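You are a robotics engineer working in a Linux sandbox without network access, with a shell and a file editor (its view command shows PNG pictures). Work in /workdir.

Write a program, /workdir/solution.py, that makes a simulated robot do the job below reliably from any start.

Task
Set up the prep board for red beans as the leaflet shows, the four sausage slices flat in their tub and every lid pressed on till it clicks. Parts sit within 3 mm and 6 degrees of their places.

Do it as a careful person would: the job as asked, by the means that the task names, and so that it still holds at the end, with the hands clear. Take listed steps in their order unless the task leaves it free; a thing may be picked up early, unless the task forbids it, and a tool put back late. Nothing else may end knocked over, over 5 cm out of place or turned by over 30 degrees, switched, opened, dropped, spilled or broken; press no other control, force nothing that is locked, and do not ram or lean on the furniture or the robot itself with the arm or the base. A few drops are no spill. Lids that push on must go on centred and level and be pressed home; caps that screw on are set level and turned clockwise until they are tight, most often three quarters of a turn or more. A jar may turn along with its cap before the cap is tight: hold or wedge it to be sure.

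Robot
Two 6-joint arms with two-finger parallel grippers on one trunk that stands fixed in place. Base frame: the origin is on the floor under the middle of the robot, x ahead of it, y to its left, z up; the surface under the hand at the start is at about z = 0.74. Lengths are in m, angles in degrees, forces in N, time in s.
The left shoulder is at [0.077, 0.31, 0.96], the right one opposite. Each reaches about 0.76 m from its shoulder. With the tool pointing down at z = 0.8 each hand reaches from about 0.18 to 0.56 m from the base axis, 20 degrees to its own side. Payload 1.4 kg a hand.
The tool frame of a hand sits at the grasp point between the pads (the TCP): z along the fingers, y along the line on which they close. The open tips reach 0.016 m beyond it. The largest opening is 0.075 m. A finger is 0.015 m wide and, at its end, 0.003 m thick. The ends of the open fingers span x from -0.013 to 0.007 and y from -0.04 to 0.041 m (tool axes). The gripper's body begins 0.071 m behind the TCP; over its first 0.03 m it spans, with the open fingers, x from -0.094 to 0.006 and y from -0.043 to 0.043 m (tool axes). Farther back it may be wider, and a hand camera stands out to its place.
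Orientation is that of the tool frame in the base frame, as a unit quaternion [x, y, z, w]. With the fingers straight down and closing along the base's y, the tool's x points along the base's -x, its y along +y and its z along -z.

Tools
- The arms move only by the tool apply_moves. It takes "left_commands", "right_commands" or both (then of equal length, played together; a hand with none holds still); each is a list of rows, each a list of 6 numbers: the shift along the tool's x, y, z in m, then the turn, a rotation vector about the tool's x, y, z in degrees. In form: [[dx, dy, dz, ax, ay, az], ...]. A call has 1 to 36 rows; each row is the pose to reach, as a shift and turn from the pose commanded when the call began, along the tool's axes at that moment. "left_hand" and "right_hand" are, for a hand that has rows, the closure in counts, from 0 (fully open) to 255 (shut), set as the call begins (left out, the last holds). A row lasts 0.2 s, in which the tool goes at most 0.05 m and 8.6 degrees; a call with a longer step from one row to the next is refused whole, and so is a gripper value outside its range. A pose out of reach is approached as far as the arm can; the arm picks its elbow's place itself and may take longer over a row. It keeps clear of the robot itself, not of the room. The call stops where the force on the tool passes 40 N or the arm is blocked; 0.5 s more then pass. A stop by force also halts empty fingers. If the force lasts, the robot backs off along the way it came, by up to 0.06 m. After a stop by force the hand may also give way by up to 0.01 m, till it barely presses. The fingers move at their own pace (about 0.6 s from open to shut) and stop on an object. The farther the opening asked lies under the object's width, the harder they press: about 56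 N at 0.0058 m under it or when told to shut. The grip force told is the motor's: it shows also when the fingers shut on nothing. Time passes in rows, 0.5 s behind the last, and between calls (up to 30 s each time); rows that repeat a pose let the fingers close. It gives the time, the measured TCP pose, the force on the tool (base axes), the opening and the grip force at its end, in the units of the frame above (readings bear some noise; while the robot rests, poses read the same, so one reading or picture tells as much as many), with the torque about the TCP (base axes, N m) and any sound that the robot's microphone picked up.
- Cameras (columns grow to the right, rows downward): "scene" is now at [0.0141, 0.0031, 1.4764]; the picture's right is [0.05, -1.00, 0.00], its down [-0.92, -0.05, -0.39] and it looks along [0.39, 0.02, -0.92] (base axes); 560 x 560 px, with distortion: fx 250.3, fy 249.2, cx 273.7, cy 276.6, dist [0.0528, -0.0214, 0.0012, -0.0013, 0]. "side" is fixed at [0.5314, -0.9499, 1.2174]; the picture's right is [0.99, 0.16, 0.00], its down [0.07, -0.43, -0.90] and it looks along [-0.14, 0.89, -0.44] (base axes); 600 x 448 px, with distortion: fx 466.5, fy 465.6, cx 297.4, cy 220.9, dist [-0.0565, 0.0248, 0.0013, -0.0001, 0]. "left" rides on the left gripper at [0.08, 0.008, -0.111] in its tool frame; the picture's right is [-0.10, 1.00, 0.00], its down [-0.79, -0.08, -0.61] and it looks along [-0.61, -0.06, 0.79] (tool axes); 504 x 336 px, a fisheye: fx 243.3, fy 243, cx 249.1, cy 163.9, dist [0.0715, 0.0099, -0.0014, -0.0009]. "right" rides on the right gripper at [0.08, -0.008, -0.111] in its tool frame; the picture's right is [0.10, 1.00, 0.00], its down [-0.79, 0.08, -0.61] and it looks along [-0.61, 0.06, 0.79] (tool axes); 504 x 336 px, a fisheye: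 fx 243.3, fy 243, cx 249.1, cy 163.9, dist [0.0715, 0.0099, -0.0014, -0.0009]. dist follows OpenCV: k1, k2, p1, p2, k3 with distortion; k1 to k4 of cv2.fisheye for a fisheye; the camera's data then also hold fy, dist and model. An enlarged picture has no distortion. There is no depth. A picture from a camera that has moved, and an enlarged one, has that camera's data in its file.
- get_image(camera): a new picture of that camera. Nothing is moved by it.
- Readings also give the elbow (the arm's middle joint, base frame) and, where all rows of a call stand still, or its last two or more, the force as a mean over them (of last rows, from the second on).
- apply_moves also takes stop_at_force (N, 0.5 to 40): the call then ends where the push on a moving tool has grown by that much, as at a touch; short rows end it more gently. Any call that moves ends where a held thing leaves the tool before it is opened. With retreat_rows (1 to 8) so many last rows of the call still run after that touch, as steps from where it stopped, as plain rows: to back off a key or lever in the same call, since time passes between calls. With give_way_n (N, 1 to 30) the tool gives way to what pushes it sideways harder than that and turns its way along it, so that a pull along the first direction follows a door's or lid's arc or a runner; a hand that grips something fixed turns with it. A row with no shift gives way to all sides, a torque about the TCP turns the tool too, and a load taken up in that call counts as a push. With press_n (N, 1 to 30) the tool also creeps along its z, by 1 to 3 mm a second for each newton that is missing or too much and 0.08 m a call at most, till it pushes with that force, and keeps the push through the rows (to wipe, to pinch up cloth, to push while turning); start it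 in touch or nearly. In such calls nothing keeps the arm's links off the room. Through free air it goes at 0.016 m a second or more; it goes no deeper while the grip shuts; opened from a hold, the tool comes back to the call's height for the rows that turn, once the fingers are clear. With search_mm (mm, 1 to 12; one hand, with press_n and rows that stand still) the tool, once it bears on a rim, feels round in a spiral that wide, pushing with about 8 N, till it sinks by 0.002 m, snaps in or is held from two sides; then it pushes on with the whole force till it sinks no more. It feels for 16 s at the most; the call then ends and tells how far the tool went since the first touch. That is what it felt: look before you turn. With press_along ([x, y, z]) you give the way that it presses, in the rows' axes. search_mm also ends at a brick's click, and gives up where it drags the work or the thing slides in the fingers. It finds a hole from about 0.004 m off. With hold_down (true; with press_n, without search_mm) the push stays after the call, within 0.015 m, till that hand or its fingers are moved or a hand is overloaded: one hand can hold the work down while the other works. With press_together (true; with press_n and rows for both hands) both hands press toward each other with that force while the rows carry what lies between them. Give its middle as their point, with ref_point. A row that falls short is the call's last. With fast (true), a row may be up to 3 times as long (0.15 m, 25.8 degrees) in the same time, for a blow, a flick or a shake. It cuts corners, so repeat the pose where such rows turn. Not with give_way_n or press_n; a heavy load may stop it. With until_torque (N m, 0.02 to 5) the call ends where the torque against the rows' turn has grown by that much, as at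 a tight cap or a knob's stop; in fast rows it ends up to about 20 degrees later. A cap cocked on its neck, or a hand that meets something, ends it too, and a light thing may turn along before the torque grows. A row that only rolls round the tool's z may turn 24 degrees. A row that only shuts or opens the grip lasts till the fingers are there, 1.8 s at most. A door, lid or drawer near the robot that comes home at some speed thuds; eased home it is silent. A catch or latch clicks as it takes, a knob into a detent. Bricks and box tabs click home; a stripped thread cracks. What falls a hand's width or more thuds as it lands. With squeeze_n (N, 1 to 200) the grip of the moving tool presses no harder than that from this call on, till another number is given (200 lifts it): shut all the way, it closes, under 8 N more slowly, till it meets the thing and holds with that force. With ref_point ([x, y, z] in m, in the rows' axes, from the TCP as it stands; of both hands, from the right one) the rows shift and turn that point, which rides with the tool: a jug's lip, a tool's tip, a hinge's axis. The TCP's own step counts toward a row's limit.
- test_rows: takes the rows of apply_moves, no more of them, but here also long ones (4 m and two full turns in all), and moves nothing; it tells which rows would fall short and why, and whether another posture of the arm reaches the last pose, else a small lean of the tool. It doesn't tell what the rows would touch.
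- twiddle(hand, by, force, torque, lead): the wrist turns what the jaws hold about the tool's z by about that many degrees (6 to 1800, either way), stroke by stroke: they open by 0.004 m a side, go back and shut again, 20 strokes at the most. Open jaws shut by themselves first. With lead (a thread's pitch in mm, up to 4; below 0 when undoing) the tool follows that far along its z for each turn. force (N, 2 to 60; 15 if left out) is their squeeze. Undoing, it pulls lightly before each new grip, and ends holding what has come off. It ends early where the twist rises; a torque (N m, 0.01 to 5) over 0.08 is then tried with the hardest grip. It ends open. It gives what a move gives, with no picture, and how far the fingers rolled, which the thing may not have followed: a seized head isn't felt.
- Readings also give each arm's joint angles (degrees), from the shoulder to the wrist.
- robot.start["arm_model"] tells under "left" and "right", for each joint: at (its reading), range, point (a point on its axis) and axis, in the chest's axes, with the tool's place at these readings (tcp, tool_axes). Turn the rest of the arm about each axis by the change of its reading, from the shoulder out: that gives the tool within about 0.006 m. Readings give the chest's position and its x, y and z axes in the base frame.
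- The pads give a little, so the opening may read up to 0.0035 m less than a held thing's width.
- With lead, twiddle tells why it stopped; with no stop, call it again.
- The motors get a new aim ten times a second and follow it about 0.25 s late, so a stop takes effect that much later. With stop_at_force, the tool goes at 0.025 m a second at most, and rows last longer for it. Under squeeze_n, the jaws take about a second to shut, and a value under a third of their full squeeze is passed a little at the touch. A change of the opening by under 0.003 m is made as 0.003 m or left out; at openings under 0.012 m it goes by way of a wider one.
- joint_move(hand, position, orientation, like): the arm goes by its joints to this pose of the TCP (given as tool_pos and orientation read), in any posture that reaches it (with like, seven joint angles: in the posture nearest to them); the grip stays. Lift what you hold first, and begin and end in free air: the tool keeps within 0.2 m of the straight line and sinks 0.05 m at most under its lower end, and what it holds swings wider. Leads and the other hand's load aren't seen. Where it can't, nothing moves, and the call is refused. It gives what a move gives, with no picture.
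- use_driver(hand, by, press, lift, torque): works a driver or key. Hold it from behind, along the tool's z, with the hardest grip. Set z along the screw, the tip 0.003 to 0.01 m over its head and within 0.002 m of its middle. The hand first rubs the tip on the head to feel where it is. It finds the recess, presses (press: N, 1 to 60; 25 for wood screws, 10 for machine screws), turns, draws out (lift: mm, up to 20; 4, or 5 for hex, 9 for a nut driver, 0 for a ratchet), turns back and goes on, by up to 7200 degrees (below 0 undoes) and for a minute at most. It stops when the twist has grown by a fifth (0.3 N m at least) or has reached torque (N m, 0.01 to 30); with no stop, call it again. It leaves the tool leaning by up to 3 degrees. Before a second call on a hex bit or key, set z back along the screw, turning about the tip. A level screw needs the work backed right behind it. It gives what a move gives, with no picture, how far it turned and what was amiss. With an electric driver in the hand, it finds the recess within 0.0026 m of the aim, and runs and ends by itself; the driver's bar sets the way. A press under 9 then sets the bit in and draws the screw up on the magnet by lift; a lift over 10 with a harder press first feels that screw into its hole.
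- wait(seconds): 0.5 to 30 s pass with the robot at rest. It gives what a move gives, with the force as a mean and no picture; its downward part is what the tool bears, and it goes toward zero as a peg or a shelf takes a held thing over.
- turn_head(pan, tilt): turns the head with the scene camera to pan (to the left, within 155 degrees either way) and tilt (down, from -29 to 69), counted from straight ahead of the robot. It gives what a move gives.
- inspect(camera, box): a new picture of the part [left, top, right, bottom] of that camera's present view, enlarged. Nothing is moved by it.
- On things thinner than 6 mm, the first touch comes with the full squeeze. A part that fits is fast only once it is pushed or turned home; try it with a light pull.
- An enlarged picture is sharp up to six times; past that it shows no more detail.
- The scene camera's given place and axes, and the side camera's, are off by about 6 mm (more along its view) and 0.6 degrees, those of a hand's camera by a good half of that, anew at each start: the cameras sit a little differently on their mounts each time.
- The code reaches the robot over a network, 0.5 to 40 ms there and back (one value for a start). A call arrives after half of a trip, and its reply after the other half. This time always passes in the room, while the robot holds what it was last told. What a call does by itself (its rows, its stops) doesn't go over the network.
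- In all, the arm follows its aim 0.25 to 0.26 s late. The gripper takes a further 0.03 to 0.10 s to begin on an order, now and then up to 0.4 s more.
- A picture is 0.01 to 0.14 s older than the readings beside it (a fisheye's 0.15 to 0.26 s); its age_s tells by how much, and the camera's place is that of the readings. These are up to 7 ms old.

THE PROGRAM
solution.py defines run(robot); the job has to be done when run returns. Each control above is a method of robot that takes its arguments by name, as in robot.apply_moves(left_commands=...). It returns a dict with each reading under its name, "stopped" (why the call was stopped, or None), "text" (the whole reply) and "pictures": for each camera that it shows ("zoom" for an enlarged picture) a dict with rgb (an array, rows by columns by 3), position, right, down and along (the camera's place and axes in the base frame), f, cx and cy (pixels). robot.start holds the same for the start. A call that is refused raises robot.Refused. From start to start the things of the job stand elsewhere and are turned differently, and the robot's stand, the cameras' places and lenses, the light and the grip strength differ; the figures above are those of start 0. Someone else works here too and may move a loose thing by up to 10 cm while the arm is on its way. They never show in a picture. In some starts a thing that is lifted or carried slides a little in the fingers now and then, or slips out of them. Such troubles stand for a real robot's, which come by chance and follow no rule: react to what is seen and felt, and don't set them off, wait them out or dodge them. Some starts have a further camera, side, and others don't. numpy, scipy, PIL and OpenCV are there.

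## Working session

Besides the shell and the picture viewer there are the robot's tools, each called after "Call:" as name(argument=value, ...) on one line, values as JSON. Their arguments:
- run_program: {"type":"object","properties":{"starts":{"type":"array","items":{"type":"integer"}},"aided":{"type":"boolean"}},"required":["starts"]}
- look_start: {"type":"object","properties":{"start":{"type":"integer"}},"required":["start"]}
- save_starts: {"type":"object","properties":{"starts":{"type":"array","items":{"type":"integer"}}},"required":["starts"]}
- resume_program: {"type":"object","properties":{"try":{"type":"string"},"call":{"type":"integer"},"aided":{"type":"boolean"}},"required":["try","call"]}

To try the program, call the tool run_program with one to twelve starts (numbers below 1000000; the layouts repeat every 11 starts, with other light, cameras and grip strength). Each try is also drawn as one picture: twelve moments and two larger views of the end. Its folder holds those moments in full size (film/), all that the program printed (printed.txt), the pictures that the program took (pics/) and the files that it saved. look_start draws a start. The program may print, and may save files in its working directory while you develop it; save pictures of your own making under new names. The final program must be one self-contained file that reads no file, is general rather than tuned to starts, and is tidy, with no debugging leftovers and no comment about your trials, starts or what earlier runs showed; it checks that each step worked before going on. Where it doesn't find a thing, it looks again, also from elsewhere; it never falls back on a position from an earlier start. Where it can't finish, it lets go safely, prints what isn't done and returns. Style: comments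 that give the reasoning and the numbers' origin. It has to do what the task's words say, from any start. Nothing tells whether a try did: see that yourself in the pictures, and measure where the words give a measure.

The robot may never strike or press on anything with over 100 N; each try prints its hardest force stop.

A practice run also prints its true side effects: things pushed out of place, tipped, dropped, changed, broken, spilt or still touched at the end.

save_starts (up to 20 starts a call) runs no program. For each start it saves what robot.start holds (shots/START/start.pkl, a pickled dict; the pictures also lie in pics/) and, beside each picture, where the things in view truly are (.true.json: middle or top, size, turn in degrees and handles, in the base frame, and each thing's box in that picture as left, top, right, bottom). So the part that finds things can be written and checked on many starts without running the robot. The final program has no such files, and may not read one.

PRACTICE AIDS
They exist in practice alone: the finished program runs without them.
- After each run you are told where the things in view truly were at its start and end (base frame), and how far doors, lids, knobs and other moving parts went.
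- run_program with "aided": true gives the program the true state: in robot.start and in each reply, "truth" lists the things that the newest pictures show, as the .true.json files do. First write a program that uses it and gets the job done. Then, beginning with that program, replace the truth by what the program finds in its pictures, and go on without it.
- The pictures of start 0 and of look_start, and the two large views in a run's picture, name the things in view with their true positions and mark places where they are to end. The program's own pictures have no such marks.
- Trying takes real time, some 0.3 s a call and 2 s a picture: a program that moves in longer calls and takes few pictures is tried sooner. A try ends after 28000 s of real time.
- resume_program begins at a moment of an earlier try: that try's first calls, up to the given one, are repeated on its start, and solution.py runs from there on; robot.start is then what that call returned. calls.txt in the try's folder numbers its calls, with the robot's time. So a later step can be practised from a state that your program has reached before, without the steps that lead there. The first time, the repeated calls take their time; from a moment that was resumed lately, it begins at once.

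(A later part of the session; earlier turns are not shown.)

```bash
cd /workdir; cat src/s5_plan.py
```

```text
# ---------------------------------------------------------------------------
# Planning
# ---------------------------------------------------------------------------

def bearing(side, point):
    """The direction and the distance of a point from the arm's upright axis."""
    offset = point - arm_base(side)
    return math.atan2(offset[1], offset[0]), math.hypot(offset[0], offset[1])


def sweep(side, start, end, step=0.035):
    """Poses on the way from start to end, swinging round the arm's axis. The hand
    turns about the vertical only, save for the change of its tilt, so what it holds stays upright."""
    ends = []
    for pose in (start, end):
        azimuth, distance = bearing(side, pose.p)
        heading = math.atan2(-pose.R[0, 1], pose.R[1, 1])
        ends.append((np.array([azimuth, distance, pose.p[2], wrap(heading - azimuth)]),
                     Pose(R=rot_z(-heading) @ pose.R)))
    (a, tilt_a), (b, tilt_b) = ends
    change = b - a
    length = math.hypot(change[0] * max(a[1], b[1]), norm(change[1:3]))
    turn = math.hypot(change[0] + change[3], norm(tilt_a.step_to(tilt_b)))
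    count = max(1, math.ceil(length / step), math.ceil(turn / (6.5 * DEG)))
    poses = []
    for share in np.arange(1, count + 1) / count:
        azimuth, distance, z, heading = a + share * change
        point = arm_base(side) * (1, 1, 0) + rot_z(azimuth) @ (distance, 0, z)
        poses.append(Pose(point, rot_z(azimuth + heading) @ tilt_a.toward(tilt_b, share).R))
    return poses


def joint_sweep(side, start, end):
    """Poses on the way from start to end with all joints turning evenly, which never leaves their ranges."""
    a, b = solve_arm(side, start), solve_arm(side, end)
    count = max(1, math.ceil(np.abs(b - a).max() / (4 * DEG)))
    return [arm_frames(side, a + (b - a) * (i + 1) / count)[-1] for i in range(count)]


def parked(side):
    """Hand raised to about the head's height, where it hides nothing of the table."""
    return Pose((0.42, 0.3 * SIDES[side], 1.31), tool_axes(0, 80 * DEG))


def finger_points():
    """Points on the edges of a finger whose inner face lies at y = 0."""
    front = [(0.007, z) for z in (0.016, 0.01, 0.003, -0.004, -0.011, -0.018, -0.025, -0.034, -0.045, -0.057, -0.07)]
    back = [(0.001, 0.016), (-0.0045, 0.016), (-0.01, 0.01), (-0.015, 0.004), (-0.023, -0.003), (-0.032, -0.01),
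            (-0.041, -0.017), (-0.05, -0.024), (-0.065, -0.029), (-0.08, -0.034), (-0.097, -0.04)]
    middle = [(-0.005, 0.0), (-0.01, -0.012), (-0.015, -0.028), (-0.03, -0.04), (-0.055, -0.05)]
    x, z = np.array(front + back + middle).T
    thickness = np.interp(-z, (-0.016, 0.0105, 0.024, 0.043), (0.0027, 0.0072, 0.013, 0.021))
    return np.r_[np.c_[x, 0 * x, z], np.c_[x, thickness, z]]


def body_balls(side):
    """Balls (x, y, z, radius) in the tool frame that cover the gripper's body, the
    wrist's motor, and the camera with its stalk. The camera's size was felt on the table."""
    mount = camera_mount(side)
    balls = [(x, y, -0.086, 0.018) for x in np.linspace(-0.082, -0.008, 4) for y in np.linspace(-0.042, 0.042, 4)]
    balls += [(-0.044, 0, -0.125, 0.045), (-0.11, 0, -0.17, 0.045)]
    balls += [(*mount.world([x, y, z]), 0.0) for x in (-0.014, 0, 0.014) for y in (-0.01, 0.01) for z in (0, -0.012, -0.024)]
    balls += [(*point, 0.006) for point in line(mount.world([0, 0.003, -0.024]), (-0.02, 0, -0.17), 6, 0.1)]
    return np.array(balls)


FINGER_POINTS = finger_points()
BODY_BALLS = {side: body_balls(side) for side in SIDES}
LINK_RADIUS = 0.045


def box_distance(points, low, high):
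    beyond = np.maximum(low - points, points - high)
    return norm(np.maximum(beyond, 0)) + np.minimum(beyond.max(-1), 0)


class Room:
    """The obstacles as they stand, without some of the parts, and with others also at their goals."""

    def __init__(self, scene, without=(), coming=()):
        self.scene = scene
        self.parts = [part for part in scene.parts if part not in without and part is not scene.plate]
        self.parts += [Part(part.kind, part.colour, Pose(scene.goal(part))) for part in coming]
        self.middles = np.array([part.middle for part in self.parts]).reshape(-1, 3)
        self.axes = np.array([part.pose.R[:, 2] for part in self.parts]).reshape(-1, 3)
        self.sizes = np.array([(part.radius, part.height / 2) for part in self.parts]).reshape(-1, 2)

    def to_parts(self, points):
        offsets = points[:, None] - self.middles
        along = np.einsum('npk,pk->np', offsets, self.axes)
        out = np.sqrt(np.maximum(np.einsum('npk,npk->np', offsets, offsets) - along ** 2, 0)) - self.sizes[:, 0]
        up = np.abs(along) - self.sizes[:, 1]
        return np.where((out > 0) & (up > 0), np.hypot(out, up), np.maximum(out, up))

    def to_things(self, points):
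        """Each point's distance from the nearest obstacle, the table and the plate aside."""
        scene = self.scene
        gaps = [self.to_parts(points).min(1, initial=1.0),
                box_distance(scene.board.pose.local(points), np.r_[-Board.HALF, -0.1], np.r_[Board.HALF, 0]),
                # The wall and the leaflet are known from the head only, so they get a wider berth.
                scene.wall - 0.012 - points[:, 1],
                # The platform that the arms stand on.
                box_distance(points, np.array([-1, -0.46, 0]), np.array([0.175, 0.46, 0.895]))]
        if scene.leaflet:
            gaps.append(box_distance(scene.leaflet.sheet.local(points), np.array([0, -Leaflet.HALF_WIDTH, -0.05]),
                                     np.array([0.1, Leaflet.HALF_WIDTH, Leaflet.LENGTH])) - 0.005)
        return np.min(gaps, 0)

    def table_room(self, spots):
        """How much bare table there is round each of these spots on it."""
        gap, plate = self.to_things(spots + 0.007 * UP), self.scene.plate
        return gap if plate.pose is None else np.minimum(gap, norm(spots - plate.pose.p) - plate.radius)

    def above_ground(self, points):
        """Each point's height over the table, or over the plate, which is a shallow dish."""
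        height, plate = points[:, 2] - TABLE_Z, self.scene.plate
        if plate.pose is None:
            return height
        out = norm((points - plate.pose.p)[:, :2]) - plate.radius
        return height - np.interp(out, (-0.022, -0.002, 0.003, 0.006), (PLATE_FLOOR, plate.height, plate.height, 0))

    def clearance(self, side, tool, q, opening, load=None):
        """The least room round the arm at this pose, the fingers' over the ground aside."""
        half = FINGER_POINTS + (0, opening / 2, 0)
        fingers = tool.world(np.r_[half, half * (1, -1, 1)] if load is None else np.r_[half, half * (1, -1, 1), load])
        frames = arm_frames(side, q)
        links = np.r_[line(frames[2].p, frames[3].p, 5, 0), [frames[4].p]]
        balls = np.r_[tool.world(BODY_BALLS[side][:, :3]), links]
        radii = np.r_[BODY_BALLS[side][:, 3], [LINK_RADIUS] * len(links)]
        gaps = self.to_things(np.r_[fingers, balls])
        if self.above_ground(fingers).min() < 0:
            return -1.0
        # Only the fingers are seen beside what they might touch, so all else needs 2 mm more.
        return min(gaps[:len(fingers)].min(), (gaps[len(fingers):] - radii).min() - 0.002,
                   (self.above_ground(balls) - radii).min() + 0.001)


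# How far under a part's top the fingertips take it. A slice's lower half stays
# free to go into its tub, which is too narrow for the fingers.
GRASP_DEPTH = {'tub': 0.02, 'jar': 0.02, 'lid': 0.01, 'slice': 0.0075}
# How much wider than a part the fingers are to take it, and to let go of it in its place.
TAKING, LEAVING = 0.018, 0.009
TILTS = np.array([0, 10, -12, 18, 24, 29, 34, 38, 42, 46, 49, 52, 55, 58, 61, 64, 67]) * DEG
HEADINGS = np.arange(36) * 10 * DEG
# Which heading it comes to if the one of the row is turned by that of the column.
TURNED = np.add.outer(np.arange(36), np.arange(36)) % 36
# Whatever travels keeps over this height, which clears a lidded tub on the board by 2 cm.
CRUISE_Z = TABLE_Z + 0.092


class Hold:
    """A way to hold an upright part: the hand's tilt, and how far the tips pass the part's axis."""

    axis = UP

    def __init__(self, part, tilt, bite, depth=None):
        self.part, self.tilt, self.bite, self.width = part, tilt, bite, 2 * part.radius
        self.depth = GRASP_DEPTH[part.kind] if depth is None else depth
        # Falling short of the axis is a last resort, for things at the very end of the reach.
        self.cost = (tilt / (45 * DEG)) ** 2 + 150 * max(0.0, 0.003 * math.sin(tilt) - bite)

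    def tool(self, spot, heading):
        """The tool's pose when the part stands on a spot."""
        axes = tool_axes(heading, self.tilt)
        # The lowest point of the fingertips: their middle when upright, else a corner.
        tip = (0.0014 + 0.0056 * np.clip(self.tilt / (20 * DEG), -1, 1), 0, TIP)
        at = spot + rot_z(heading) @ (self.bite, 0, self.part.height - self.depth)
        return Pose(at - axes @ tip, axes)

    def grasp(self, heading):
        """The tool's pose for taking the part where it is."""
        return self.tool(self.part.pose.p, heading)


class Clasp:
    """A way to hold a part that has fallen: the hand's tilt, where the part's axis points
    at heading zero, and how far along that axis the fingertips pass it."""

    bite = 0.0
    PASS = 0.007

    def __init__(self, part, tilt, axis, along):
        self.part, self.tilt, self.axis, self.along = part, tilt, axis, along
        self.endwise = abs(axis[1]) > 0.7
        self.width = part.height if self.endwise else 2 * part.radius
        self.depth = max(part.rise, part.radius) + self.PASS
        self.cost = (tilt / (60 * DEG)) ** 2

    def on(self, pose, heading):
        axes = tool_axes(heading, self.tilt)
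        return Pose(pose.world(UP * self.along) - axes @ (0, 0, TIP - self.PASS), axes)

    def tool(self, spot, heading):
        return self.on(self.part.posed(spot, rot_z(heading) @ swing(UP, self.axis)), heading)

    @property
    def headings(self):
        """Unless the part stands on its head, its axis leaves no choice."""
        return HEADINGS if self.axis[2] < -0.97 else [direction(self.part.pose.R[:, 2]) - direction(self.axis)]

    def grasp(self, heading):
        return self.on(self.part.pose, min(self.headings, key=lambda other: abs(wrap(other - heading))))

    def leaning(self, lean):
        """The same hold after the hand has tipped the part to this lean."""
        now = math.atan2(self.axis[0], self.axis[2])
        then = math.copysign(lean, now)
        return Clasp(self.part, self.tilt + now - then, rot_y(then) @ UP, self.along)


def holds(part):
    found = []
    for tilt in TILTS:
        bites = [0.003 * math.sin(tilt)] + ([-0.002, -0.005] if tilt > 40 * DEG else [])
        found += [Hold(part, tilt, bite) for bite in bites]
    return found


def stance_cost(hand, tool, foot, room, opening):
    """What speaks against working on a part at foot from this tool pose; infinite if it can't be done."""
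    q = hand.calibration.reaching(tool)
    raised = None if q is None else hand.calibration.reaching(tool.shifted(UP * (CRUISE_Z + 0.004 - foot[2])))
    if raised is None:
        return math.inf
    gap = room.clearance(hand.side, tool, q, opening)
    if gap < 0.002:
        return math.inf
    # The fine corrections need some range left in each joint, above all in the elbow.
    low, high = hand.calibration.ranges()
    spare = np.minimum(q - low, high - np.maximum(q, raised)) / (np.array([8, 8, 26, 12, 10, 10]) * DEG)
    cramped = np.maximum(1 - spare, 0) ** 2 @ (0.8, 0.8, 2.0, 0.8, 0.8, 0.8)
    eye = tool.world(camera_mount(hand.side).p)
    blind = room.to_parts(line(eye, foot, 12, 0.1)).min(initial=1.0) < 0.003
    return 0.004 / gap + cramped + 0.08 * (q[4] ** 2 + q[5] ** 2) + 0.6 * blind


class Stance:
    """A hand with a hold for a part on some spot: what each heading costs, and the one to take."""

    def __init__(self, hand, hold, spot, room, play=TAKING, headings=HEADINGS):
        self.hand, self.hold, self.spot = hand, hold, spot
        self.opening = min(FULL_OPENING, hold.width + play)
        azimuth, distance = bearing(hand.side, spot)
        self.costs = np.full(len(headings), math.inf)
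        # No heading reaches farther than this.
        if distance + hold.bite < 0.56 + 0.22 * abs(math.sin(hold.tilt)):
            for i in np.flatnonzero(np.abs(wrap(np.array(headings) - azimuth)) < 125 * DEG):
                self.costs[i] = stance_cost(hand, hold.tool(spot, headings[i]), spot, room, self.opening)
        self.costs += hold.cost + hold.part.mishaps[hand.side, hold.tilt]
        self.heading = headings[self.costs.argmin()]
        self.for_good = False

    @property
    def cost(self):
        return self.costs.min()

    def blame(self):
        """It has led to trouble, so others are preferred from now on."""
        self.hold.part.mishaps[self.hand.side, self.hold.tilt] += 1

    def facing(self, heading):
        stance = copy.copy(self)
        stance.heading = heading
        return stance

    def tool(self, spot):
        return self.hold.tool(spot, self.heading)


def by_cost(options):
    return sorted((option for option in options if option.cost < math.inf), key=lambda option: option.cost)


def stances(hands, part, spot, room, play=TAKING):
    return by_cost(Stance(hand, hold, spot, room, play) for hand in hands for hold in holds(part))


class Move:
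    """Picking a part up and setting it down, with the headings that make its whole way cheapest.

    rest is what remains of that way, by how many headings this move turns the part."""

    def __init__(self, pick, put, rest):
        costs = pick.costs[:, None] + put.costs[TURNED]
        first, turn = np.unravel_index((costs + rest).argmin(), costs.shape)
        self.pick, self.put = pick.facing(HEADINGS[first]), put.facing(HEADINGS[TURNED[first, turn]])
        # The same as rest, for the move before this one.
        self.remaining = (costs.min(0) + rest[TURNED]).min(1)
        self.cost = self.remaining[0]


ANY_TURN = np.zeros(36)


def free_spots(room, part):
    """Places on the table, short of the next bench, with a finger's room all round the part."""
    spots = table_grid(0.02, TABLE_Z, (0.26, 0.62), (-0.42, 0.5)).reshape(-1, 3)
    return spots[room.table_room(spots) > part.radius + 0.022]


def spread_out(spots, gap):
    """The spots in their order, but for those within gap of an earlier one."""
    while len(spots):
        yield spots[0]
        spots = spots[norm(spots - spots[0]) > gap]


def plan_stopover(picks, onward, room, part, rest=ANY_TURN, away_from=None):
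    """The best move to a spot from which one of the onward stances can go on with the part, or None."""
    def strain(options, spots):
        # How far a hand reaches with ease grows with its tilt.
        return np.min([np.abs(norm((spots - arm_base(s.hand.side))[:, :2]) - 0.42 - 0.22 * math.sin(s.hold.tilt))
                       + 0.03 * (s.cost - options[0].cost) for s in options], 0)

    moves = []
    spots = free_spots(room, part)
    if away_from is not None:
        spots = spots[norm(spots - away_from) > 0.13]
    order = np.argsort(np.maximum(strain(picks, spots), strain(onward, spots)))
    for tried, spot in enumerate(spread_out(spots[order], 0.029)):
        if tried >= (12 if moves else 60):
            break
        then = np.min([Move(Stance(s.hand, s.hold, spot, room), s, rest).remaining for s in onward], 0)
        if then.min() < (moves[0].cost if moves else math.inf):
            moves = by_cost(moves + [Move(pick, Stance(pick.hand, pick.hold, spot, room), then) for pick in picks])
    return moves[0] if moves else None


def shortlist(options):
    """For each hand its best stance and two with ever more tilt, which reach farther."""
    chosen = []
    for option in options:
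        same = [other.hold.tilt for other in chosen if other.hand is option.hand]
        if len(same) < 3 and all(option.hold.tilt > tilt + 9 * DEG for tilt in same):
            chosen.append(option)
    return chosen


def shows_label_end(middle):
    """For each heading, whether the camera has an end of a label in view whose middle points this way."""
    # The camera is on the side away from the heading, and shows 35 degrees to either side well.
    return np.abs(np.abs(wrap(HEADINGS + math.pi - middle)) - LABEL_ARC / 2 * DEG) < 35 * DEG


def plan_move(hands, scene, part, turn=None):
    """The next move of a part toward its goal, where it may have to arrive turned by some angle.

    It leads to the goal or to a stopover; if there is no way, it is None."""
    room = Room(scene, [part])
    picks = stances(hands, part, part.pose.p, room)
    puts = stances(hands, part, scene.goal(part), Room(scene, [part, scene.host(part)]), LEAVING)
    rest = ANY_TURN
    for put in puts:
        # A steep hand sees and presses better, so the last stance counts double.
        put.costs, put.for_good = 2 * put.costs, True
        if turn is not None:
            # The exact heading will lie somewhere between this one and the next.
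            put.costs = ndimage.maximum_filter1d(put.costs, 3, mode='wrap')
            put.costs += 0.6 * ~shows_label_end(scene.board.front)
            rest = np.where(np.arange(36) == round(turn / HEADINGS[1]) % 36, 0, math.inf)
    puts = by_cost(puts)
    if not picks or not puts:
        return None
    moves = by_cost(Move(pick, put, rest) for pick in picks for put in puts
                    if pick.hand is put.hand and (pick.hold.tilt, pick.hold.bite) == (put.hold.tilt, put.hold.bite))
    # Every further grasp is a risk of its own.
    detour = 1.0
    if not moves or moves[0].cost > picks[0].cost + puts[0].cost + 2 * detour:
        stopover = plan_stopover(shortlist(picks), shortlist(puts), room, part, rest)
        if stopover and (not moves or stopover.cost + detour < moves[0].cost):
            return stopover
    if moves:
        return moves[0]
    return plan_fetch(picks, room, part) if picks[0].hold.tilt > 20 * DEG else None


def plan_fetch(picks, room, part, away_from=None):
    """A move that brings the part to where a steep hand can take it, or None."""
    if not picks:
        return None
    steep = copy.copy(picks[0])
    steep.hold, steep.costs = Hold(part, 10 * DEG, 0.0), ANY_TURN
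    return plan_stopover(shortlist(picks), [steep], room, part, away_from=away_from)


def plan_rescue(hands, scene, coming):
    """A move that fetches a loose part before the coming one shuts it in at its goal, or None."""
    for part in scene.loose:
        if part is coming or part.fallen or norm(part.pose.p - scene.goal(coming)) > 0.24:
            continue
        now, then = (stances(hands, part, part.pose.p, room)
                     for room in (Room(scene, [part]), Room(scene, [part, coming], [coming])))
        if now and (not then or then[0].cost > now[0].cost + 1):
            move = plan_fetch(now, Room(scene, [part], scene.tubs + scene.lids), part)
            if move:
                return move
    return None


def plan_clearing(hands, scene, part):
    """A move that sets aside a loose neighbour which keeps the hands from the part, or None."""
    for other in sorted(scene.loose, key=lambda other: norm(other.pose.p - part.pose.p))[1:4]:
        room = Room(scene, [part, other])
        if not other.fallen and (clasps(hands, part, room) if part.fallen else stances(hands, part, part.pose.p, room)):
            room = Room(scene, [other])
            move = plan_fetch(stances(hands, other, other.pose.p, room), room, other, part.pose.p)
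            if move:
                return move
    return None


def clasps(hands, part, room):
    """The stances for taking a fallen part: across its round, or end to end if it lies."""
    lean, height = min(part.pose.lean, 179 * DEG), part.height
    # It is held near the end that is to be uppermost, so that the slanted hand keeps off the table.
    inset = min(0.015, height / 4)
    grips = [(rot_y(sign * lean) @ UP, height - inset if lean < 110 * DEG else inset) for sign in (1, -1)]
    if abs(lean - 90 * DEG) < 10 * DEG:
        grips += [(rot_x(sign * 90 * DEG) @ UP, height / 2) for sign in (1, -1)]
    options = [Clasp(part, tilt * DEG, axis, along) for axis, along in grips for tilt in range(-55, 70, 5)]
    return by_cost(Stance(hand, hold, part.spot, room, headings=hold.headings) for hand in hands for hold in options)


Step = collections.namedtuple('Step', 'cost pick put')


def plan_righting(hands, scene, part, at_once=False):
    """A move that stands a fallen part up, or else lays it where that can be done next, or None.

    The hand tips it about the line on which the fingers close."""
    room = Room(scene, [part])
    picks = clasps(hands, part, room)
    spots = free_spots(room, part)
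    spots = spots[np.argsort(norm(spots - part.spot))]

    def puts(hand, hold):
        """Stances on two spots, as near to the part as may be, at each of some distances from the arm."""
        distances = norm((spots - arm_base(hand.side))[:, :2])
        for distance in np.arange(0.27, 0.6, 0.06) if abs(hold.tilt) < 70 * DEG else ():
            for spot in itertools.islice(spread_out(spots[np.abs(distances - distance) < 0.015], 0.1), 2):
                yield Stance(hand, hold, spot, room)

    def standing_up(pick):
        # Let go at up to half the lean at which it would topple, it drops onto its foot.
        most = math.atan2(2 * part.radius, part.height) / 2
        for share in () if pick.hold.endwise else (0, 0.5, 1):
            for put in puts(pick.hand, pick.hold.leaning(share * most)):
                yield Step(pick.cost + put.cost + 0.7 * share, pick, put)

    def laying_down(pick):
        for put in puts(pick.hand, pick.hold if pick.hold.endwise else pick.hold.leaning(90 * DEG)):
            # The hand can tip it up best at 0.28 m if its top points away from the arm, else at 0.48 m.
            azimuth, distance = bearing(pick.hand.side, put.spot)
            away = np.cos(HEADINGS + direction(put.hold.axis) - azimuth)
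            put.costs += ((distance - 0.38 + 0.1 * away) / 0.06) ** 2
            yield Step(pick.cost + put.cost, pick, put.facing(HEADINGS[put.costs.argmin()]))

    steps = by_cost(step for pick in picks for step in standing_up(pick))
    if not steps and not at_once:
        steps, now, tried = by_cost(step for pick in picks for step in laying_down(pick)), part.pose, []
        for step in steps:
            laid = part.posed(step.put.spot, rot_z(step.put.heading) @ swing(UP, step.put.hold.axis))
            if len(tried) < 8 and all(norm(laid.p - other.p) > 0.03 for other in tried):
                tried.append(laid)
                part.pose = laid
                onward, part.pose = plan_righting(hands, scene, part, True), now
                if onward:
                    return step
    return steps[0] if steps else None


class Drag:
    """Drawing a flat part nearer with the shut fingertips on its top. The hand lies on its
    side for this: with its camera off the table it can tilt more, and so reaches farther."""

    def __init__(self, hand, axes, pull):
        self.hand, self.axes, self.pull = hand, axes, pull

    def tool(self, foot, height):
        # A little short of the middle, so that the part trails straight.
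        return Pose(foot + UP * height + unit(self.pull) * 0.005 - self.axes @ (0, 0, TIP), self.axes)


def plan_drag(hands, scene, part, beyond):
    """The best way to draw a flat part toward the nearer arm if it is beyond this distance, or None."""
    hand = min(hands, key=lambda h: bearing(h.side, part.pose.p)[1])
    azimuth, distance = bearing(hand.side, part.pose.p)
    room, best = Room(scene, [part]), (math.inf, None)
    if part.kind not in ('lid', 'slice') or distance < beyond:
        return None
    for veer in np.arange(-45, 46, 15) * DEG:
        # 0.65 m is within easy reach.
        lengths = np.arange(0.005, max(distance - 0.65, 0.03) / math.cos(veer), 0.005)
        way = part.pose.p - lengths[:, None] * rot_z(azimuth + veer)[:, 0]
        free = np.cumprod(room.table_room(way) > part.radius + 0.008).sum()
        if free < 3:
            continue
        for tilt, roll, turn in itertools.product((60, 55, 50), (90, -90), (0, 15, -15)):
            drag = Drag(hand, tool_axes(azimuth + turn * DEG, tilt * DEG) @ rot_z(roll * DEG), way[free - 1] - part.pose.p)
            cost = max(stance_cost(hand, drag.tool(foot, part.height), foot, room, 0.0)
                       for foot in line(part.pose.p, way[free - 1], 4, 0))
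            cost += abs(veer) + 30 * max(0.0, bearing(hand.side, way[free - 1])[1] - 0.66)
            best = min(best, (cost, drag), key=lambda pair: pair[0])
    return best[1]


def plan_look(hands, scene, part, liking):
    """A stance from which an empty hand has a close, slanting view of a part, or None.

    liking tells for each heading by how much it is preferred."""
    room, others, options = Room(scene), Room(scene, [part]), []
    for hand, tilt in itertools.product(hands, (5, 20, 35, 50)):
        stance = Stance(hand, Hold(part, tilt * DEG, -0.06, -0.03), part.spot, room, FULL_OPENING)
        stance.costs -= liking
        for i in np.flatnonzero(stance.costs < math.inf):
            eye = stance.hold.tool(part.spot, HEADINGS[i]).world(camera_mount(hand.side).p)
            sight = line(eye, part.spot + UP * part.rise / 2, 25, 0)
            stance.costs[i] += 2 * (others.to_parts(sight).min(initial=1.0) < 0.008)
        options.append(stance.facing(HEADINGS[stance.costs.argmin()]))
    return next(iter(by_cost(options)), None)


def cruising(side, tool, load):
    """The pose, raised till the hand and its load pass over everything on the table."""
    balls = BODY_BALLS[side]
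    points = np.r_[FINGER_POINTS + (0, 0.04, 0), FINGER_POINTS * (1, -1, 1) - (0, 0.04, 0), load]
    lowest = min(tool.world(points)[:, 2].min(), (tool.world(balls[:, :3])[:, 2] - balls[:, 3]).min())
    return tool.shifted(UP * max(0.0, CRUISE_Z - lowest))


def plan_route(hand, goal, room):
    """Poses from where the hand is to above goal: up, then across, if need be drawn in on the way."""
    side, load = hand.side, hand.load
    start, end = cruising(side, hand.pose, load), cruising(side, goal, load)
    direct = sweep(side, start, end)
    middle = direct[len(direct) // 2]
    azimuth, distance = bearing(side, middle.p)
    heading = math.atan2(-middle.R[0, 1], middle.R[1, 1])
    vias = [[]] + [[Pose(middle.p + rot_z(azimuth) @ (radius - distance, 0, rise), rot_z(turn) @ middle.R)]
                   for rise in (0, 0.05) for radius in (distance - 0.04, distance - 0.1, 0.42, 0.5)
                   for turn in (0, wrap(azimuth - heading))]
    # An empty hand may tilt as it likes.
    for via, way in itertools.product(vias, (sweep,) if hand.held else (sweep, joint_sweep)):
        stops = [start] + via + [end]
        poses = [cruising(side, pose, load) for a, b in zip(stops, stops[1:]) for pose in way(side, a, b)]
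        joints = [hand.calibration.reaching(pose, JOINT_SPARE) for pose in poses]
        if all(q is not None for q in joints):
            gaps = [room.clearance(side, pose, q, FULL_OPENING, load) for pose, q in zip(poses, joints)]
            if min(gaps) >= min(0.008, gaps[0], gaps[-1]):
                return [start] + poses
    return None
```

```bash
cd /workdir; cat src/s4_find.py
```

```text
# ---------------------------------------------------------------------------
# Finding things from the head
# ---------------------------------------------------------------------------

# What is searched: all of the table that the arms could reach.
SEARCH_X, SEARCH_Y = (0.19, 0.88), (-0.80, 0.78)


def stitch(pictures, pose=None):
    """One view from several enlargements of the same picture, which differ only in scale and shift."""
    focal = max(p['f'] for p in pictures)
    spans = [(np.array([[0, 0], p['rgb'].shape[1::-1]]) - (p['cx'], p['cy'])) * focal / p['f']
             for p in pictures]
    low, high = np.floor(np.min(spans, (0, 1))), np.ceil(np.max(spans, (0, 1)))
    size = tuple((high - low).astype(int))
    rgb, filled = np.zeros((size[1], size[0], 3), np.uint8), np.zeros(size[::-1], np.uint8)
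    for p in pictures:
        k = focal / p['f']
        warp = np.array([[k, 0, -low[0] - k * p['cx']], [0, k, -low[1] - k * p['cy']]])
        inside = cv2.warpAffine(np.ones(p['rgb'].shape[:2], np.float32), warp, size) > 0.99
        rgb[inside] = cv2.warpAffine(p['rgb'], warp, size, flags=cv2.INTER_CUBIC,
                                     borderMode=cv2.BORDER_REPLICATE)[inside]
        filled[inside] = 1
    view = View(dict(pictures[0], rgb=rgb, f=focal, cx=-low[0], cy=-low[1]), pose)
    view.usable = cv2.erode(filled, np.ones((5, 5))).astype(np.float32)
    return view


def table_grid(step, z, xs=SEARCH_X, ys=SEARCH_Y):
    x, y = np.meshgrid(np.arange(*xs, step), np.arange(*ys, step), indexing='ij')
    return np.stack([x, y, np.full_like(x, z)], -1)


def table_tone(view, spots=None):
    """The tone at most of these spots; by default at most of the space before the robot."""
    if spots is None:
        spots = table_grid(0.015, TABLE_Z, (0.25, 0.7), (-0.4, 0.4))
    pixels = view.project(spots).reshape(-1, 2)
    return np.median(view.sample(view.tones, pixels[view.sample(view.usable, pixels) > 0.99]), 0)


def likeness(tones, model):
    """How well tones (less the table's) pass for the model's, from 0 to 1."""
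    difference = tones - model
    hue_slack = 0.07 + 0.2 * norm(np.asarray(model)[..., 1:])
    return np.exp(-0.5 * ((difference[..., 0] / 0.3) ** 2 + (norm(difference[..., 1:]) / hue_slack) ** 2))


def match_patch(view, z, weight, patch, headings):
    """The pose at the height z where a patch best covers the pixels that weight marks.

    patch(x, y) tells where it wants them (1) and where not (-1)."""
    step = 0.004
    grid = table_grid(step, z)
    image = view.sample(weight.astype(np.float32), view.project(grid))
    x, y = np.meshgrid(*[np.arange(-62, 63) * step] * 2, indexing='ij')
    best, pose = -np.inf, None
    for heading in headings:
        c, s = math.cos(heading), math.sin(heading)
        wanted = patch(c * x + s * y, c * y - s * x)
        kernel = (wanted > 0) / (wanted > 0).sum() - (wanted < 0) / (wanted < 0).sum()
        score = cv2.filter2D(image, -1, kernel, borderType=cv2.BORDER_CONSTANT)
        if score.max() > best:
            best = score.max()
            pose = Pose(grid[np.unravel_index(score.argmax(), score.shape)], rot_z(heading))
    return pose, best


def find_board(view, table, camera_doubt=FIXED):
    """The wooden rectangle of the board's size; its recesses tell which way round it lies.

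    That size is known, so it also corrects the view's camera, as far as that is in doubt."""
    def patch(x, y):
        beyond = np.maximum(np.abs(x) - Board.HALF[0], np.abs(y) - Board.HALF[1])
        return np.where(beyond < 0, 1, np.where(beyond < 0.025, -1, 0))

    wood = likeness(view.tones - table, TONES['wood'][0])
    pose, score = match_patch(view, TABLE_Z + Board.THICKNESS, wood, patch, np.arange(0, 180, 2) * DEG)
    found, camera = [], view.pose
    for turn in (0, math.pi):
        board, view.pose = Board(pose @ Pose(R=rot_z(turn))), camera
        for reach in (DEG, 0):
            fit = Fit(view, {board: on_table(0.03, 3 * DEG)}, (), camera_doubt, reach)
        found.append((fit.support[board], board, view.pose))
    support, board, corrected = max(found, key=lambda option: option[0])
    good = score > 0.2 and support > 0.5
    view.pose = corrected if good else camera
    return board if good else None


class Leaflet:
    """The standing leaflet. Its pose is that of the middle of its lower edge, x pointing behind it."""

    kind = 'leaflet'
    HALF_WIDTH, LENGTH, LEAN = 0.213, 0.30, 30 * DEG
    top_tone = TONES['white'][0]

    def __init__(self, pose):
        self.pose = pose
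        self.sheet = pose @ Pose(R=rot_y(self.LEAN))

    def crossing(self, starts, directions, grow=0.0):
        low, high = slab(self.sheet.local(starts), directions @ self.sheet.R,
                         np.array([0.01, -self.HALF_WIDTH, 0]), np.array([0.012, self.HALF_WIDTH, self.LENGTH]))
        return low.max(1), high.min(1)

    def hide_in(self, view):
        view.hide(self.sheet.world([(0.003, y, z) for y in (-self.HALF_WIDTH, self.HALF_WIDTH)
                                    for z in (0, self.LENGTH)]), 0)


def find_leaflet(view, table):
    """A white band of the leaflet's width with bare table before and beside it."""
    def patch(x, y):
        beyond = np.maximum(-x, np.abs(y) - Leaflet.HALF_WIDTH)
        return np.where(x > 0.03, 0, np.where(beyond < 0, 1, np.where(beyond < 0.02, -1, 0)))

    tones = view.tones - table
    white = np.clip(tones[..., 0] / 0.2, 0, 1) * (norm(tones[..., 1:]) < 0.22)
    pose, score = match_patch(view, TABLE_Z, white, patch, np.arange(-16, 17, 1) * DEG)
    return Leaflet(pose) if score > 0.35 else None


def find_wall(view):
    """The y of the wall on the left: the nearest long straight edge on that side of the table."""
    ys = np.arange(0.40, 0.90, 0.003)
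    xs = np.linspace(0.25, 0.85, 60)
    strength = np.zeros(len(ys))
    for slope in np.arange(-0.06, 0.061, 0.015):
        y = ys[:, None] + slope * (xs - 0.5)
        points = np.stack([np.broadcast_to(xs, y.shape), y, np.full_like(y, TABLE_Z)], -1)
        inner, outer = (view.sample(view.tones, view.project(points + (0, dy, 0))) for dy in (-0.008, 0.008))
        strength = np.maximum(strength, norm(np.median(outer - inner, 1)))
    strong = strength > max(0.06, 0.6 * strength.max())
    return ys[np.argmax(strong)] if strong.any() else ys[-1]


def colour_match(view, table, part, others):
    """How well the part's faces in the picture have its colours."""
    edges = visible_edges(part, others, view.pose.p)
    pixels = view.project(edges.points - 0.003 * edges.normals)
    if not len(pixels):
        return 0.0
    tones = view.sample(view.tones, pixels) - table
    models = (part.top_tone, part.side_tone, part.side_tone + DARKER)[:3 if part.kind == 'tub' else 2]
    return np.mean(np.max([likeness(tones, m) for m in models], 0))


# How a part may rest: its axes with x toward the camera, the doubt of these, and a
# handicap, since the freer an outline is, the sooner it fits something else.
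UPRIGHT = ([np.eye(3)], on_table(0.005), 0.0)
LYING = ([rot_z(turn * DEG) @ rot_y(90 * DEG) for turn in np.arange(-90, 90, 22.5)], on_table(0.005, 10 * DEG), 0.06)
LEANING = ([rot_z(turn * DEG) @ rot_y(40 * DEG) for turn in range(0, 360, 45)], spread(0.004, 12 * DEG), 0.15)


def find_parts(view, table, like, spots, others, ways, count=1):
    """Up to count parts like the given one, the clearest first, each with a score from 0 to 1.

    Its outline is tried at all spots, resting in each of the ways, and fitted where it does best."""
    found = []
    for attitudes, doubt, handicap in ways:
        scores = np.array([outline_scores(view, table, like, spots, axes) for axes in attitudes])
        for _ in range(2 * count + 3):
            attitude, best = np.unravel_index(scores.argmax(), scores.shape)
            if scores[attitude, best] < 0.15:
                break
            scores[:, norm(spots - spots[best]) < 0.015] = 0
            axes = rot_z(direction(view.pose.p - spots[best])) @ attitudes[attitude]
            part = Part(like.kind, like.colour, like.posed(spots[best], axes))
            fit = Fit(view, {part: doubt}, others, reach=0)
            if fit.seen[part] > 0.35:
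                match = min(1.0, colour_match(view, table, part, others) / 0.55)
                mirages = sum(norm(part.middle - mirage) < 0.025 for mirage in like.mirages)
                found.append((fit.support[part] * match - handicap - 0.2 * mirages, part))
    chosen = []
    for quality, part in sorted(found, key=lambda pair: -pair[0]):
        if all(norm(part.middle - other.middle) > 1.7 * part.radius for _, other in chosen):
            chosen.append((quality, part))
    return chosen[:count]


def outline_scores(view, table, like, spots, axes):
    """For each spot, how much of a part's outline shows there, with the part's colour within."""
    model = Part(like.kind, like.colour, like.posed(np.zeros(3), axes))
    toward = unit((view.pose.p - spots) * (1, 1, 0))

    def tones_at(local, rows):
        points = (spots[rows, None] + toward[rows, None] * local[:, :1]
                  + np.cross(UP, toward[rows])[:, None] * local[:, 1:2] + UP * local[:, 2:])
        return view.sample(view.tones, view.project(points)) - table

    # A jar's label and a tub's mouth look otherwise, but its colour has to show near one end.
    tones = tones_at(line(model.pose.p, model.top, 2, 0.1), slice(None))
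    rows = np.maximum(likeness(tones, model.top_tone), likeness(tones, model.side_tone)).max(1) > 0.2
    rows &= view.sample(view.usable, view.project(spots + model.middle)) > 0.5
    scores = np.zeros(len(spots))
    if rows.any():
        eye = view.pose.p - spots[rows]
        edges = model.edges(np.array([np.median(norm(eye[:, :2])), 0, np.median(eye[:, 2])]))[::3]
        inside, outside = (tones_at(edges.points + offset * edges.normals, rows) for offset in (-0.002, 0.002))
        inner = np.maximum(likeness(inside, edges.inner), likeness(inside, model.side_tone))
        scores[rows] = (np.clip(norm(inside - outside) / 0.25, 0, 1) * inner).mean(1)
    return scores


def scan_side(view, part, others, heights):
    """The colours all round a jar at some heights, and how well the view shows each degree, from 0 to 1."""
    radial = ring(360)[0]
    points = part.pose.world(radial * LABEL_RADIUS + np.multiply.outer(heights, UP)[:, None])
    pixels, eye = view.project(points), part.pose.local(view.pose.p) - UP * np.mean(heights)
    facing = (unit(eye * (1, 1, 0) - radial * part.radius) * radial).sum(1)
    # Two pixels to the millimetre are as good as any more.
    weight = np.clip((facing - 0.3) / 0.5, 0, 1) * min(1.0, view.focal[0] / norm(eye) / 2000)
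    shown = (view.sample(view.usable, pixels) > 0.99) & (norm(eye[:2]) > 0.35 * norm(eye))
    starts = points.reshape(-1, 3)
    for other in others:
        if other is not part:
            enter, leave = other.crossing(starts, unit(view.pose.p - starts), 0.001)
            shown &= (leave < np.maximum(enter, 0.003)).reshape(shown.shape)
    return view.sample(view.smooth, pixels), weight * shown.all(0)


def read_label(view, jar, others):
    """Notes where the view shows the jar's label. It has far more blue in it than any jar above and below."""
    colours, weight = scan_side(view, jar, others, (0.017, 0.0385, 0.023, 0.0255, 0.03, 0.0325))
    blue = colours[..., 2] + 12
    ratio = blue[2:].max(0) / blue[:2].min(0)
    labelled = ratio > np.maximum(1.5, (1 + ndimage.maximum_filter1d(ratio, 15, mode='wrap')) / 2)
    for sign, stretches in ((1, labelled), (-1, ~labelled)):
        # Stretches of under 9 degrees are letters or glints.
        long = ndimage.grey_opening(stretches & (weight > 0), 9, mode='wrap')
        jar.label += long * weight * (sign - jar.label)


def cap_evidence(view, jar, others):
    """By how much more the hue steps where the jar's cap should begin than as far from its other end."""
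    heights = CAP_FROM + np.array([0.0045, -0.004])
    colours, weight = scan_side(view, jar, others, np.r_[heights, jar.height - heights])
    hues = np.einsum('hnc,n->hc', tone(colours)[..., 1:], weight) / (weight.sum() + 1e-9)
    return norm(hues[0] - hues[1]) - norm(hues[2] - hues[3])


def rim_contrast(view, part):
    """How much the brightness varies just inside the rim of the end that faces the camera."""
    z = part.height * (part.pose.local(view.pose.p)[2] > part.height / 2)
    rings = np.multiply.outer(part.radius - np.arange(0.0018, 0.0065, 0.0005), ring(48)[0])
    brightness = view.sample(view.tones, view.project(part.pose.world(rings + z * UP)))[..., 0]
    return np.percentile(np.ptp(brightness, axis=0), 65)


def is_reversed(view, part, others):
    """Whether the view shows the part's ends the other way round than its pose has them."""
    top_shows = part.pose.local(view.pose.p)[2] > part.height / 2
    if part.kind == 'jar':
        return cap_evidence(view, part, others) < 0
    if part.kind == 'slice':
        return not top_shows and part.pose.lean > 75 * DEG
    # A tub is open at its top and a lid underneath. Open ends measured over 0.5, plain ones under 0.2.
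    return (rim_contrast(view, part) > 0.33) != (top_shows == (part.kind == 'tub'))


def clash(a, b, eye):
    """Whether two candidates can't both be there: they overlap, or one would hide the other."""
    low, high = sorted((a, b), key=lambda part: part.spot[2])
    apart = norm((a.middle - b.middle)[:2])
    if apart < low.radius + 0.01 and high.spot[2] > low.spot[2] + 2 * low.rise - 0.007:
        return False  # The one lies on the other.
    if apart < sum(min(part.radius, part.height / 2) if part.fallen else part.radius for part in (a, b)) - 0.008:
        return True
    for front, back in ((a, b), (b, a)):
        crown = back.middle + UP * back.rise
        enter, leave = front.crossing(crown[None], unit(eye - crown)[None], -0.008 * (front.kind == 'slice'))
        if leave[0] > max(enter[0], 0):
            return True
    return False


class Scene:
    """What is known of the table: the things, each with its pose and the covariance of that."""

    def __init__(self):
        tubs, jars = Board.ROWS['tub'][3], Board.ROWS['jar'][3]
        self.tubs = [Part('tub', colour, None) for colour in tubs]
        self.lids = [Part('lid', colour, None) for colour in tubs]
        self.jars = [Part('jar', colour, None) for colour in jars]
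        self.slices = [Part('slice', 'meat', None) for _ in range(4)]
        self.plate = Part('plate', 'white', None)
        self.board, self.leaflet, self.wall = None, None, 0.45
        self.placed, self.clicked = [], []

    @property
    def all_parts(self):
        return [self.plate] + self.tubs + self.jars + self.lids + self.slices

    @property
    def parts(self):
        return [part for part in self.all_parts if part.pose is not None]

    @property
    def loose(self):
        """The job's parts that still lie about."""
        return [part for part in self.parts if part not in self.placed and part is not self.plate]

    @property
    def things(self):
        return [thing for thing in (self.board, self.leaflet) if thing] + self.parts

    def host(self, part):
        """The tub that a part belongs in or on, if any."""
        if part.kind == 'lid':
            return self.tubs[self.lids.index(part)]
        return self.tubs[-1] if part.kind == 'slice' else None

    def goal(self, part):
        """Where the part's foot is when the fingers let go of it for good."""
        host = self.host(part)
        if not host:
            return self.board.seat(part)
        mouth = host.top if host in self.placed else self.board.seat(host) + UP * host.height
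        return mouth - LID_RESTING * UP * (part.kind == 'lid')

    def label_turn(self, jar, axes):
        """By what angle a jar with these axes has to be turned for its label to face the board's front."""
        return wrap(self.board.front - direction(axes @ jar.label_middles().mean(0)))

    def is_done(self, part):
        return part in (self.clicked if part.kind == 'lid' else self.placed)

    def anchor(self):
        """Whatever is in its place rides with the board, within the play that it has there."""
        stack = TUB_FLOOR
        for part in self.placed:
            host = self.host(part)
            foot, play = self.board.seat(host or part), 0.0005
            if part.kind == 'lid':
                foot[2] += host.height - (LID_HOME if part in self.clicked else LID_RESTING)
            elif part.kind == 'slice':
                foot[2] += stack
                stack, play = stack + part.height, 0.003
            part.pose, part.doubt = part.resting(foot, part.pose.R), on_table(play)

    def forget(self, part):
        """The part's place is no longer known."""
        part.pose = None
        part.doubt_label(0)
        for record in (self.placed, self.clicked):
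            if part in record:
                record.remove(part)

    def review(self, view):
        """The parts that a view from the head doesn't show where they were."""
        def shift_of(thing, doubt):
            before = thing.pose
            fit = Fit(view, {thing: doubt}, self.things, reach=0.8 * DEG)
            shift, thing.pose = norm(thing.pose.p - before.p), before
            return 0.0 if fit.seen[thing] < 0.25 else shift if fit.support[thing] > 0.35 else math.inf

        if self.leaflet:
            self.leaflet.hide_in(view)
        if shift_of(self.board, on_table(0.006, DEG)) > 0.008:
            self.board = find_board(view, table_tone(view)) or self.board
        self.anchor()
        # Of a closed tub only its lid shows well, and of what it holds too little.
        covered = [part if part.kind == 'slice' else self.host(part) for part in self.placed]
        return [part for part in self.parts if part not in covered and shift_of(part, on_table(0.006)) > 0.01]

    def ground(self, spots):
        """Of spots on the table those short of the leaflet and the wall, raised onto whatever is there."""
        free = spots[:, 1] < self.wall
        if self.leaflet:
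            local = self.leaflet.pose.local(spots)
            free &= (local[:, 0] < 0) | (np.abs(local[:, 1]) > Leaflet.HALF_WIDTH)
        spots, board = spots[free], self.board
        spots[(np.abs(board.pose.local(spots)[:, :2]) < Board.HALF).all(1), 2] = board.pose.p[2]
        floors = [(board.seat(part), 0.008) for part in self.tubs + self.jars]
        floors += [(part.top, part.radius) for part in self.placed if part.kind != 'slice']
        if self.plate.pose is not None:
            floors.append((self.plate.pose.p + PLATE_FLOOR * UP, self.plate.radius - 0.01))
        for middle, radius in floors:
            spots[norm((spots - middle)[:, :2]) < radius, 2] = middle[2]
        return spots

    def search(self, view, tidy=False):
        """Looks for the parts whose place isn't known. While all is tidy, they stand upright on the table."""
        table = table_tone(view)
        if self.leaflet:
            self.leaflet.hide_in(view)
        missing = [part for part in self.all_parts if part.pose is None]
        for colour in dict.fromkeys(part.colour for part in missing):
            wanted = [part for part in missing if part.colour == colour]
            spots = self.ground(table_grid(0.003, TABLE_Z).reshape(-1, 3))
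            options = {}
            for like in {part.kind: part for part in wanted}.values():
                if tidy or like is self.plate:
                    places, ways = spots[spots[:, 2] < RAISED_Z], [UPRIGHT]
                else:
                    places, ways = spots, [UPRIGHT, LYING, LEANING]
                found = find_parts(view, table, like, places, self.things, ways, 6 if like.kind == 'slice' else 3)
                options[like.kind] = [(quality, part) for quality, part in found if quality > 0.35
                                      and not any(clash(part, other, view.pose.p) for other in self.parts)]
            # Things of one colour pass for each other, so they are chosen together.
            best, chosen = 0.0, ()
            for choice in itertools.product(*(options[part.kind] + [(0.0, None)] for part in wanted)):
                total = sum(quality for quality, _ in choice)
                there = [part for _, part in choice if part]
                if total > best and not any(clash(a, b, view.pose.p) for a, b in itertools.combinations(there, 2)):
                    best, chosen = total, choice
            for part, (_, found) in zip(wanted, chosen):
                if found:
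                    # The head camera's errors bend the map, the more the farther from the board.
                    part.pose, part.unsure = found.pose, part.unsure or found.astray
                    part.doubt = on_table(0.002 + 0.008 * norm(found.pose.p - self.board.pose.p))

    def make_out(self, view, part, near):
        """Finds from a close view how a part lies near some point; returns whether it is there."""
        others = [thing for thing in self.things if thing is not part]
        spots = self.ground(table_grid(0.002, TABLE_Z, *(near[:2, None] + (-0.045, 0.045))).reshape(-1, 3))
        around = self.ground(table_grid(0.01, TABLE_Z).reshape(-1, 3))
        table = table_tone(view, around[around[:, 2] == TABLE_Z])
        found = [(quality, other) for quality, other in
                 find_parts(view, table, part, spots, others, [UPRIGHT, LYING, LEANING], 3)
                 if not any(clash(other, known, view.pose.p) for known in self.parts if known is not part)]
        if not found or found[0][0] < 0.3:
            return False
        # It may lean a little, or lie higher than thought.
        tries = []
        for doubt, handicap in ((on_table(0.003, 4 * DEG), 0.0), (spread(0.004, 8 * DEG), 0.1)):
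            part.pose, part.doubt = found[0][1].pose, doubt
            for _ in range(2):
                support = Fit(view, {part: doubt}, others, reach=0).support[part]
            tries.append((support - handicap, part.pose, doubt / 2))
        support, part.pose, part.doubt = max(tries, key=lambda option: option[0])
        if is_reversed(view, part, others):
            part.pose = part.flipped()
        return support > 0.45
```

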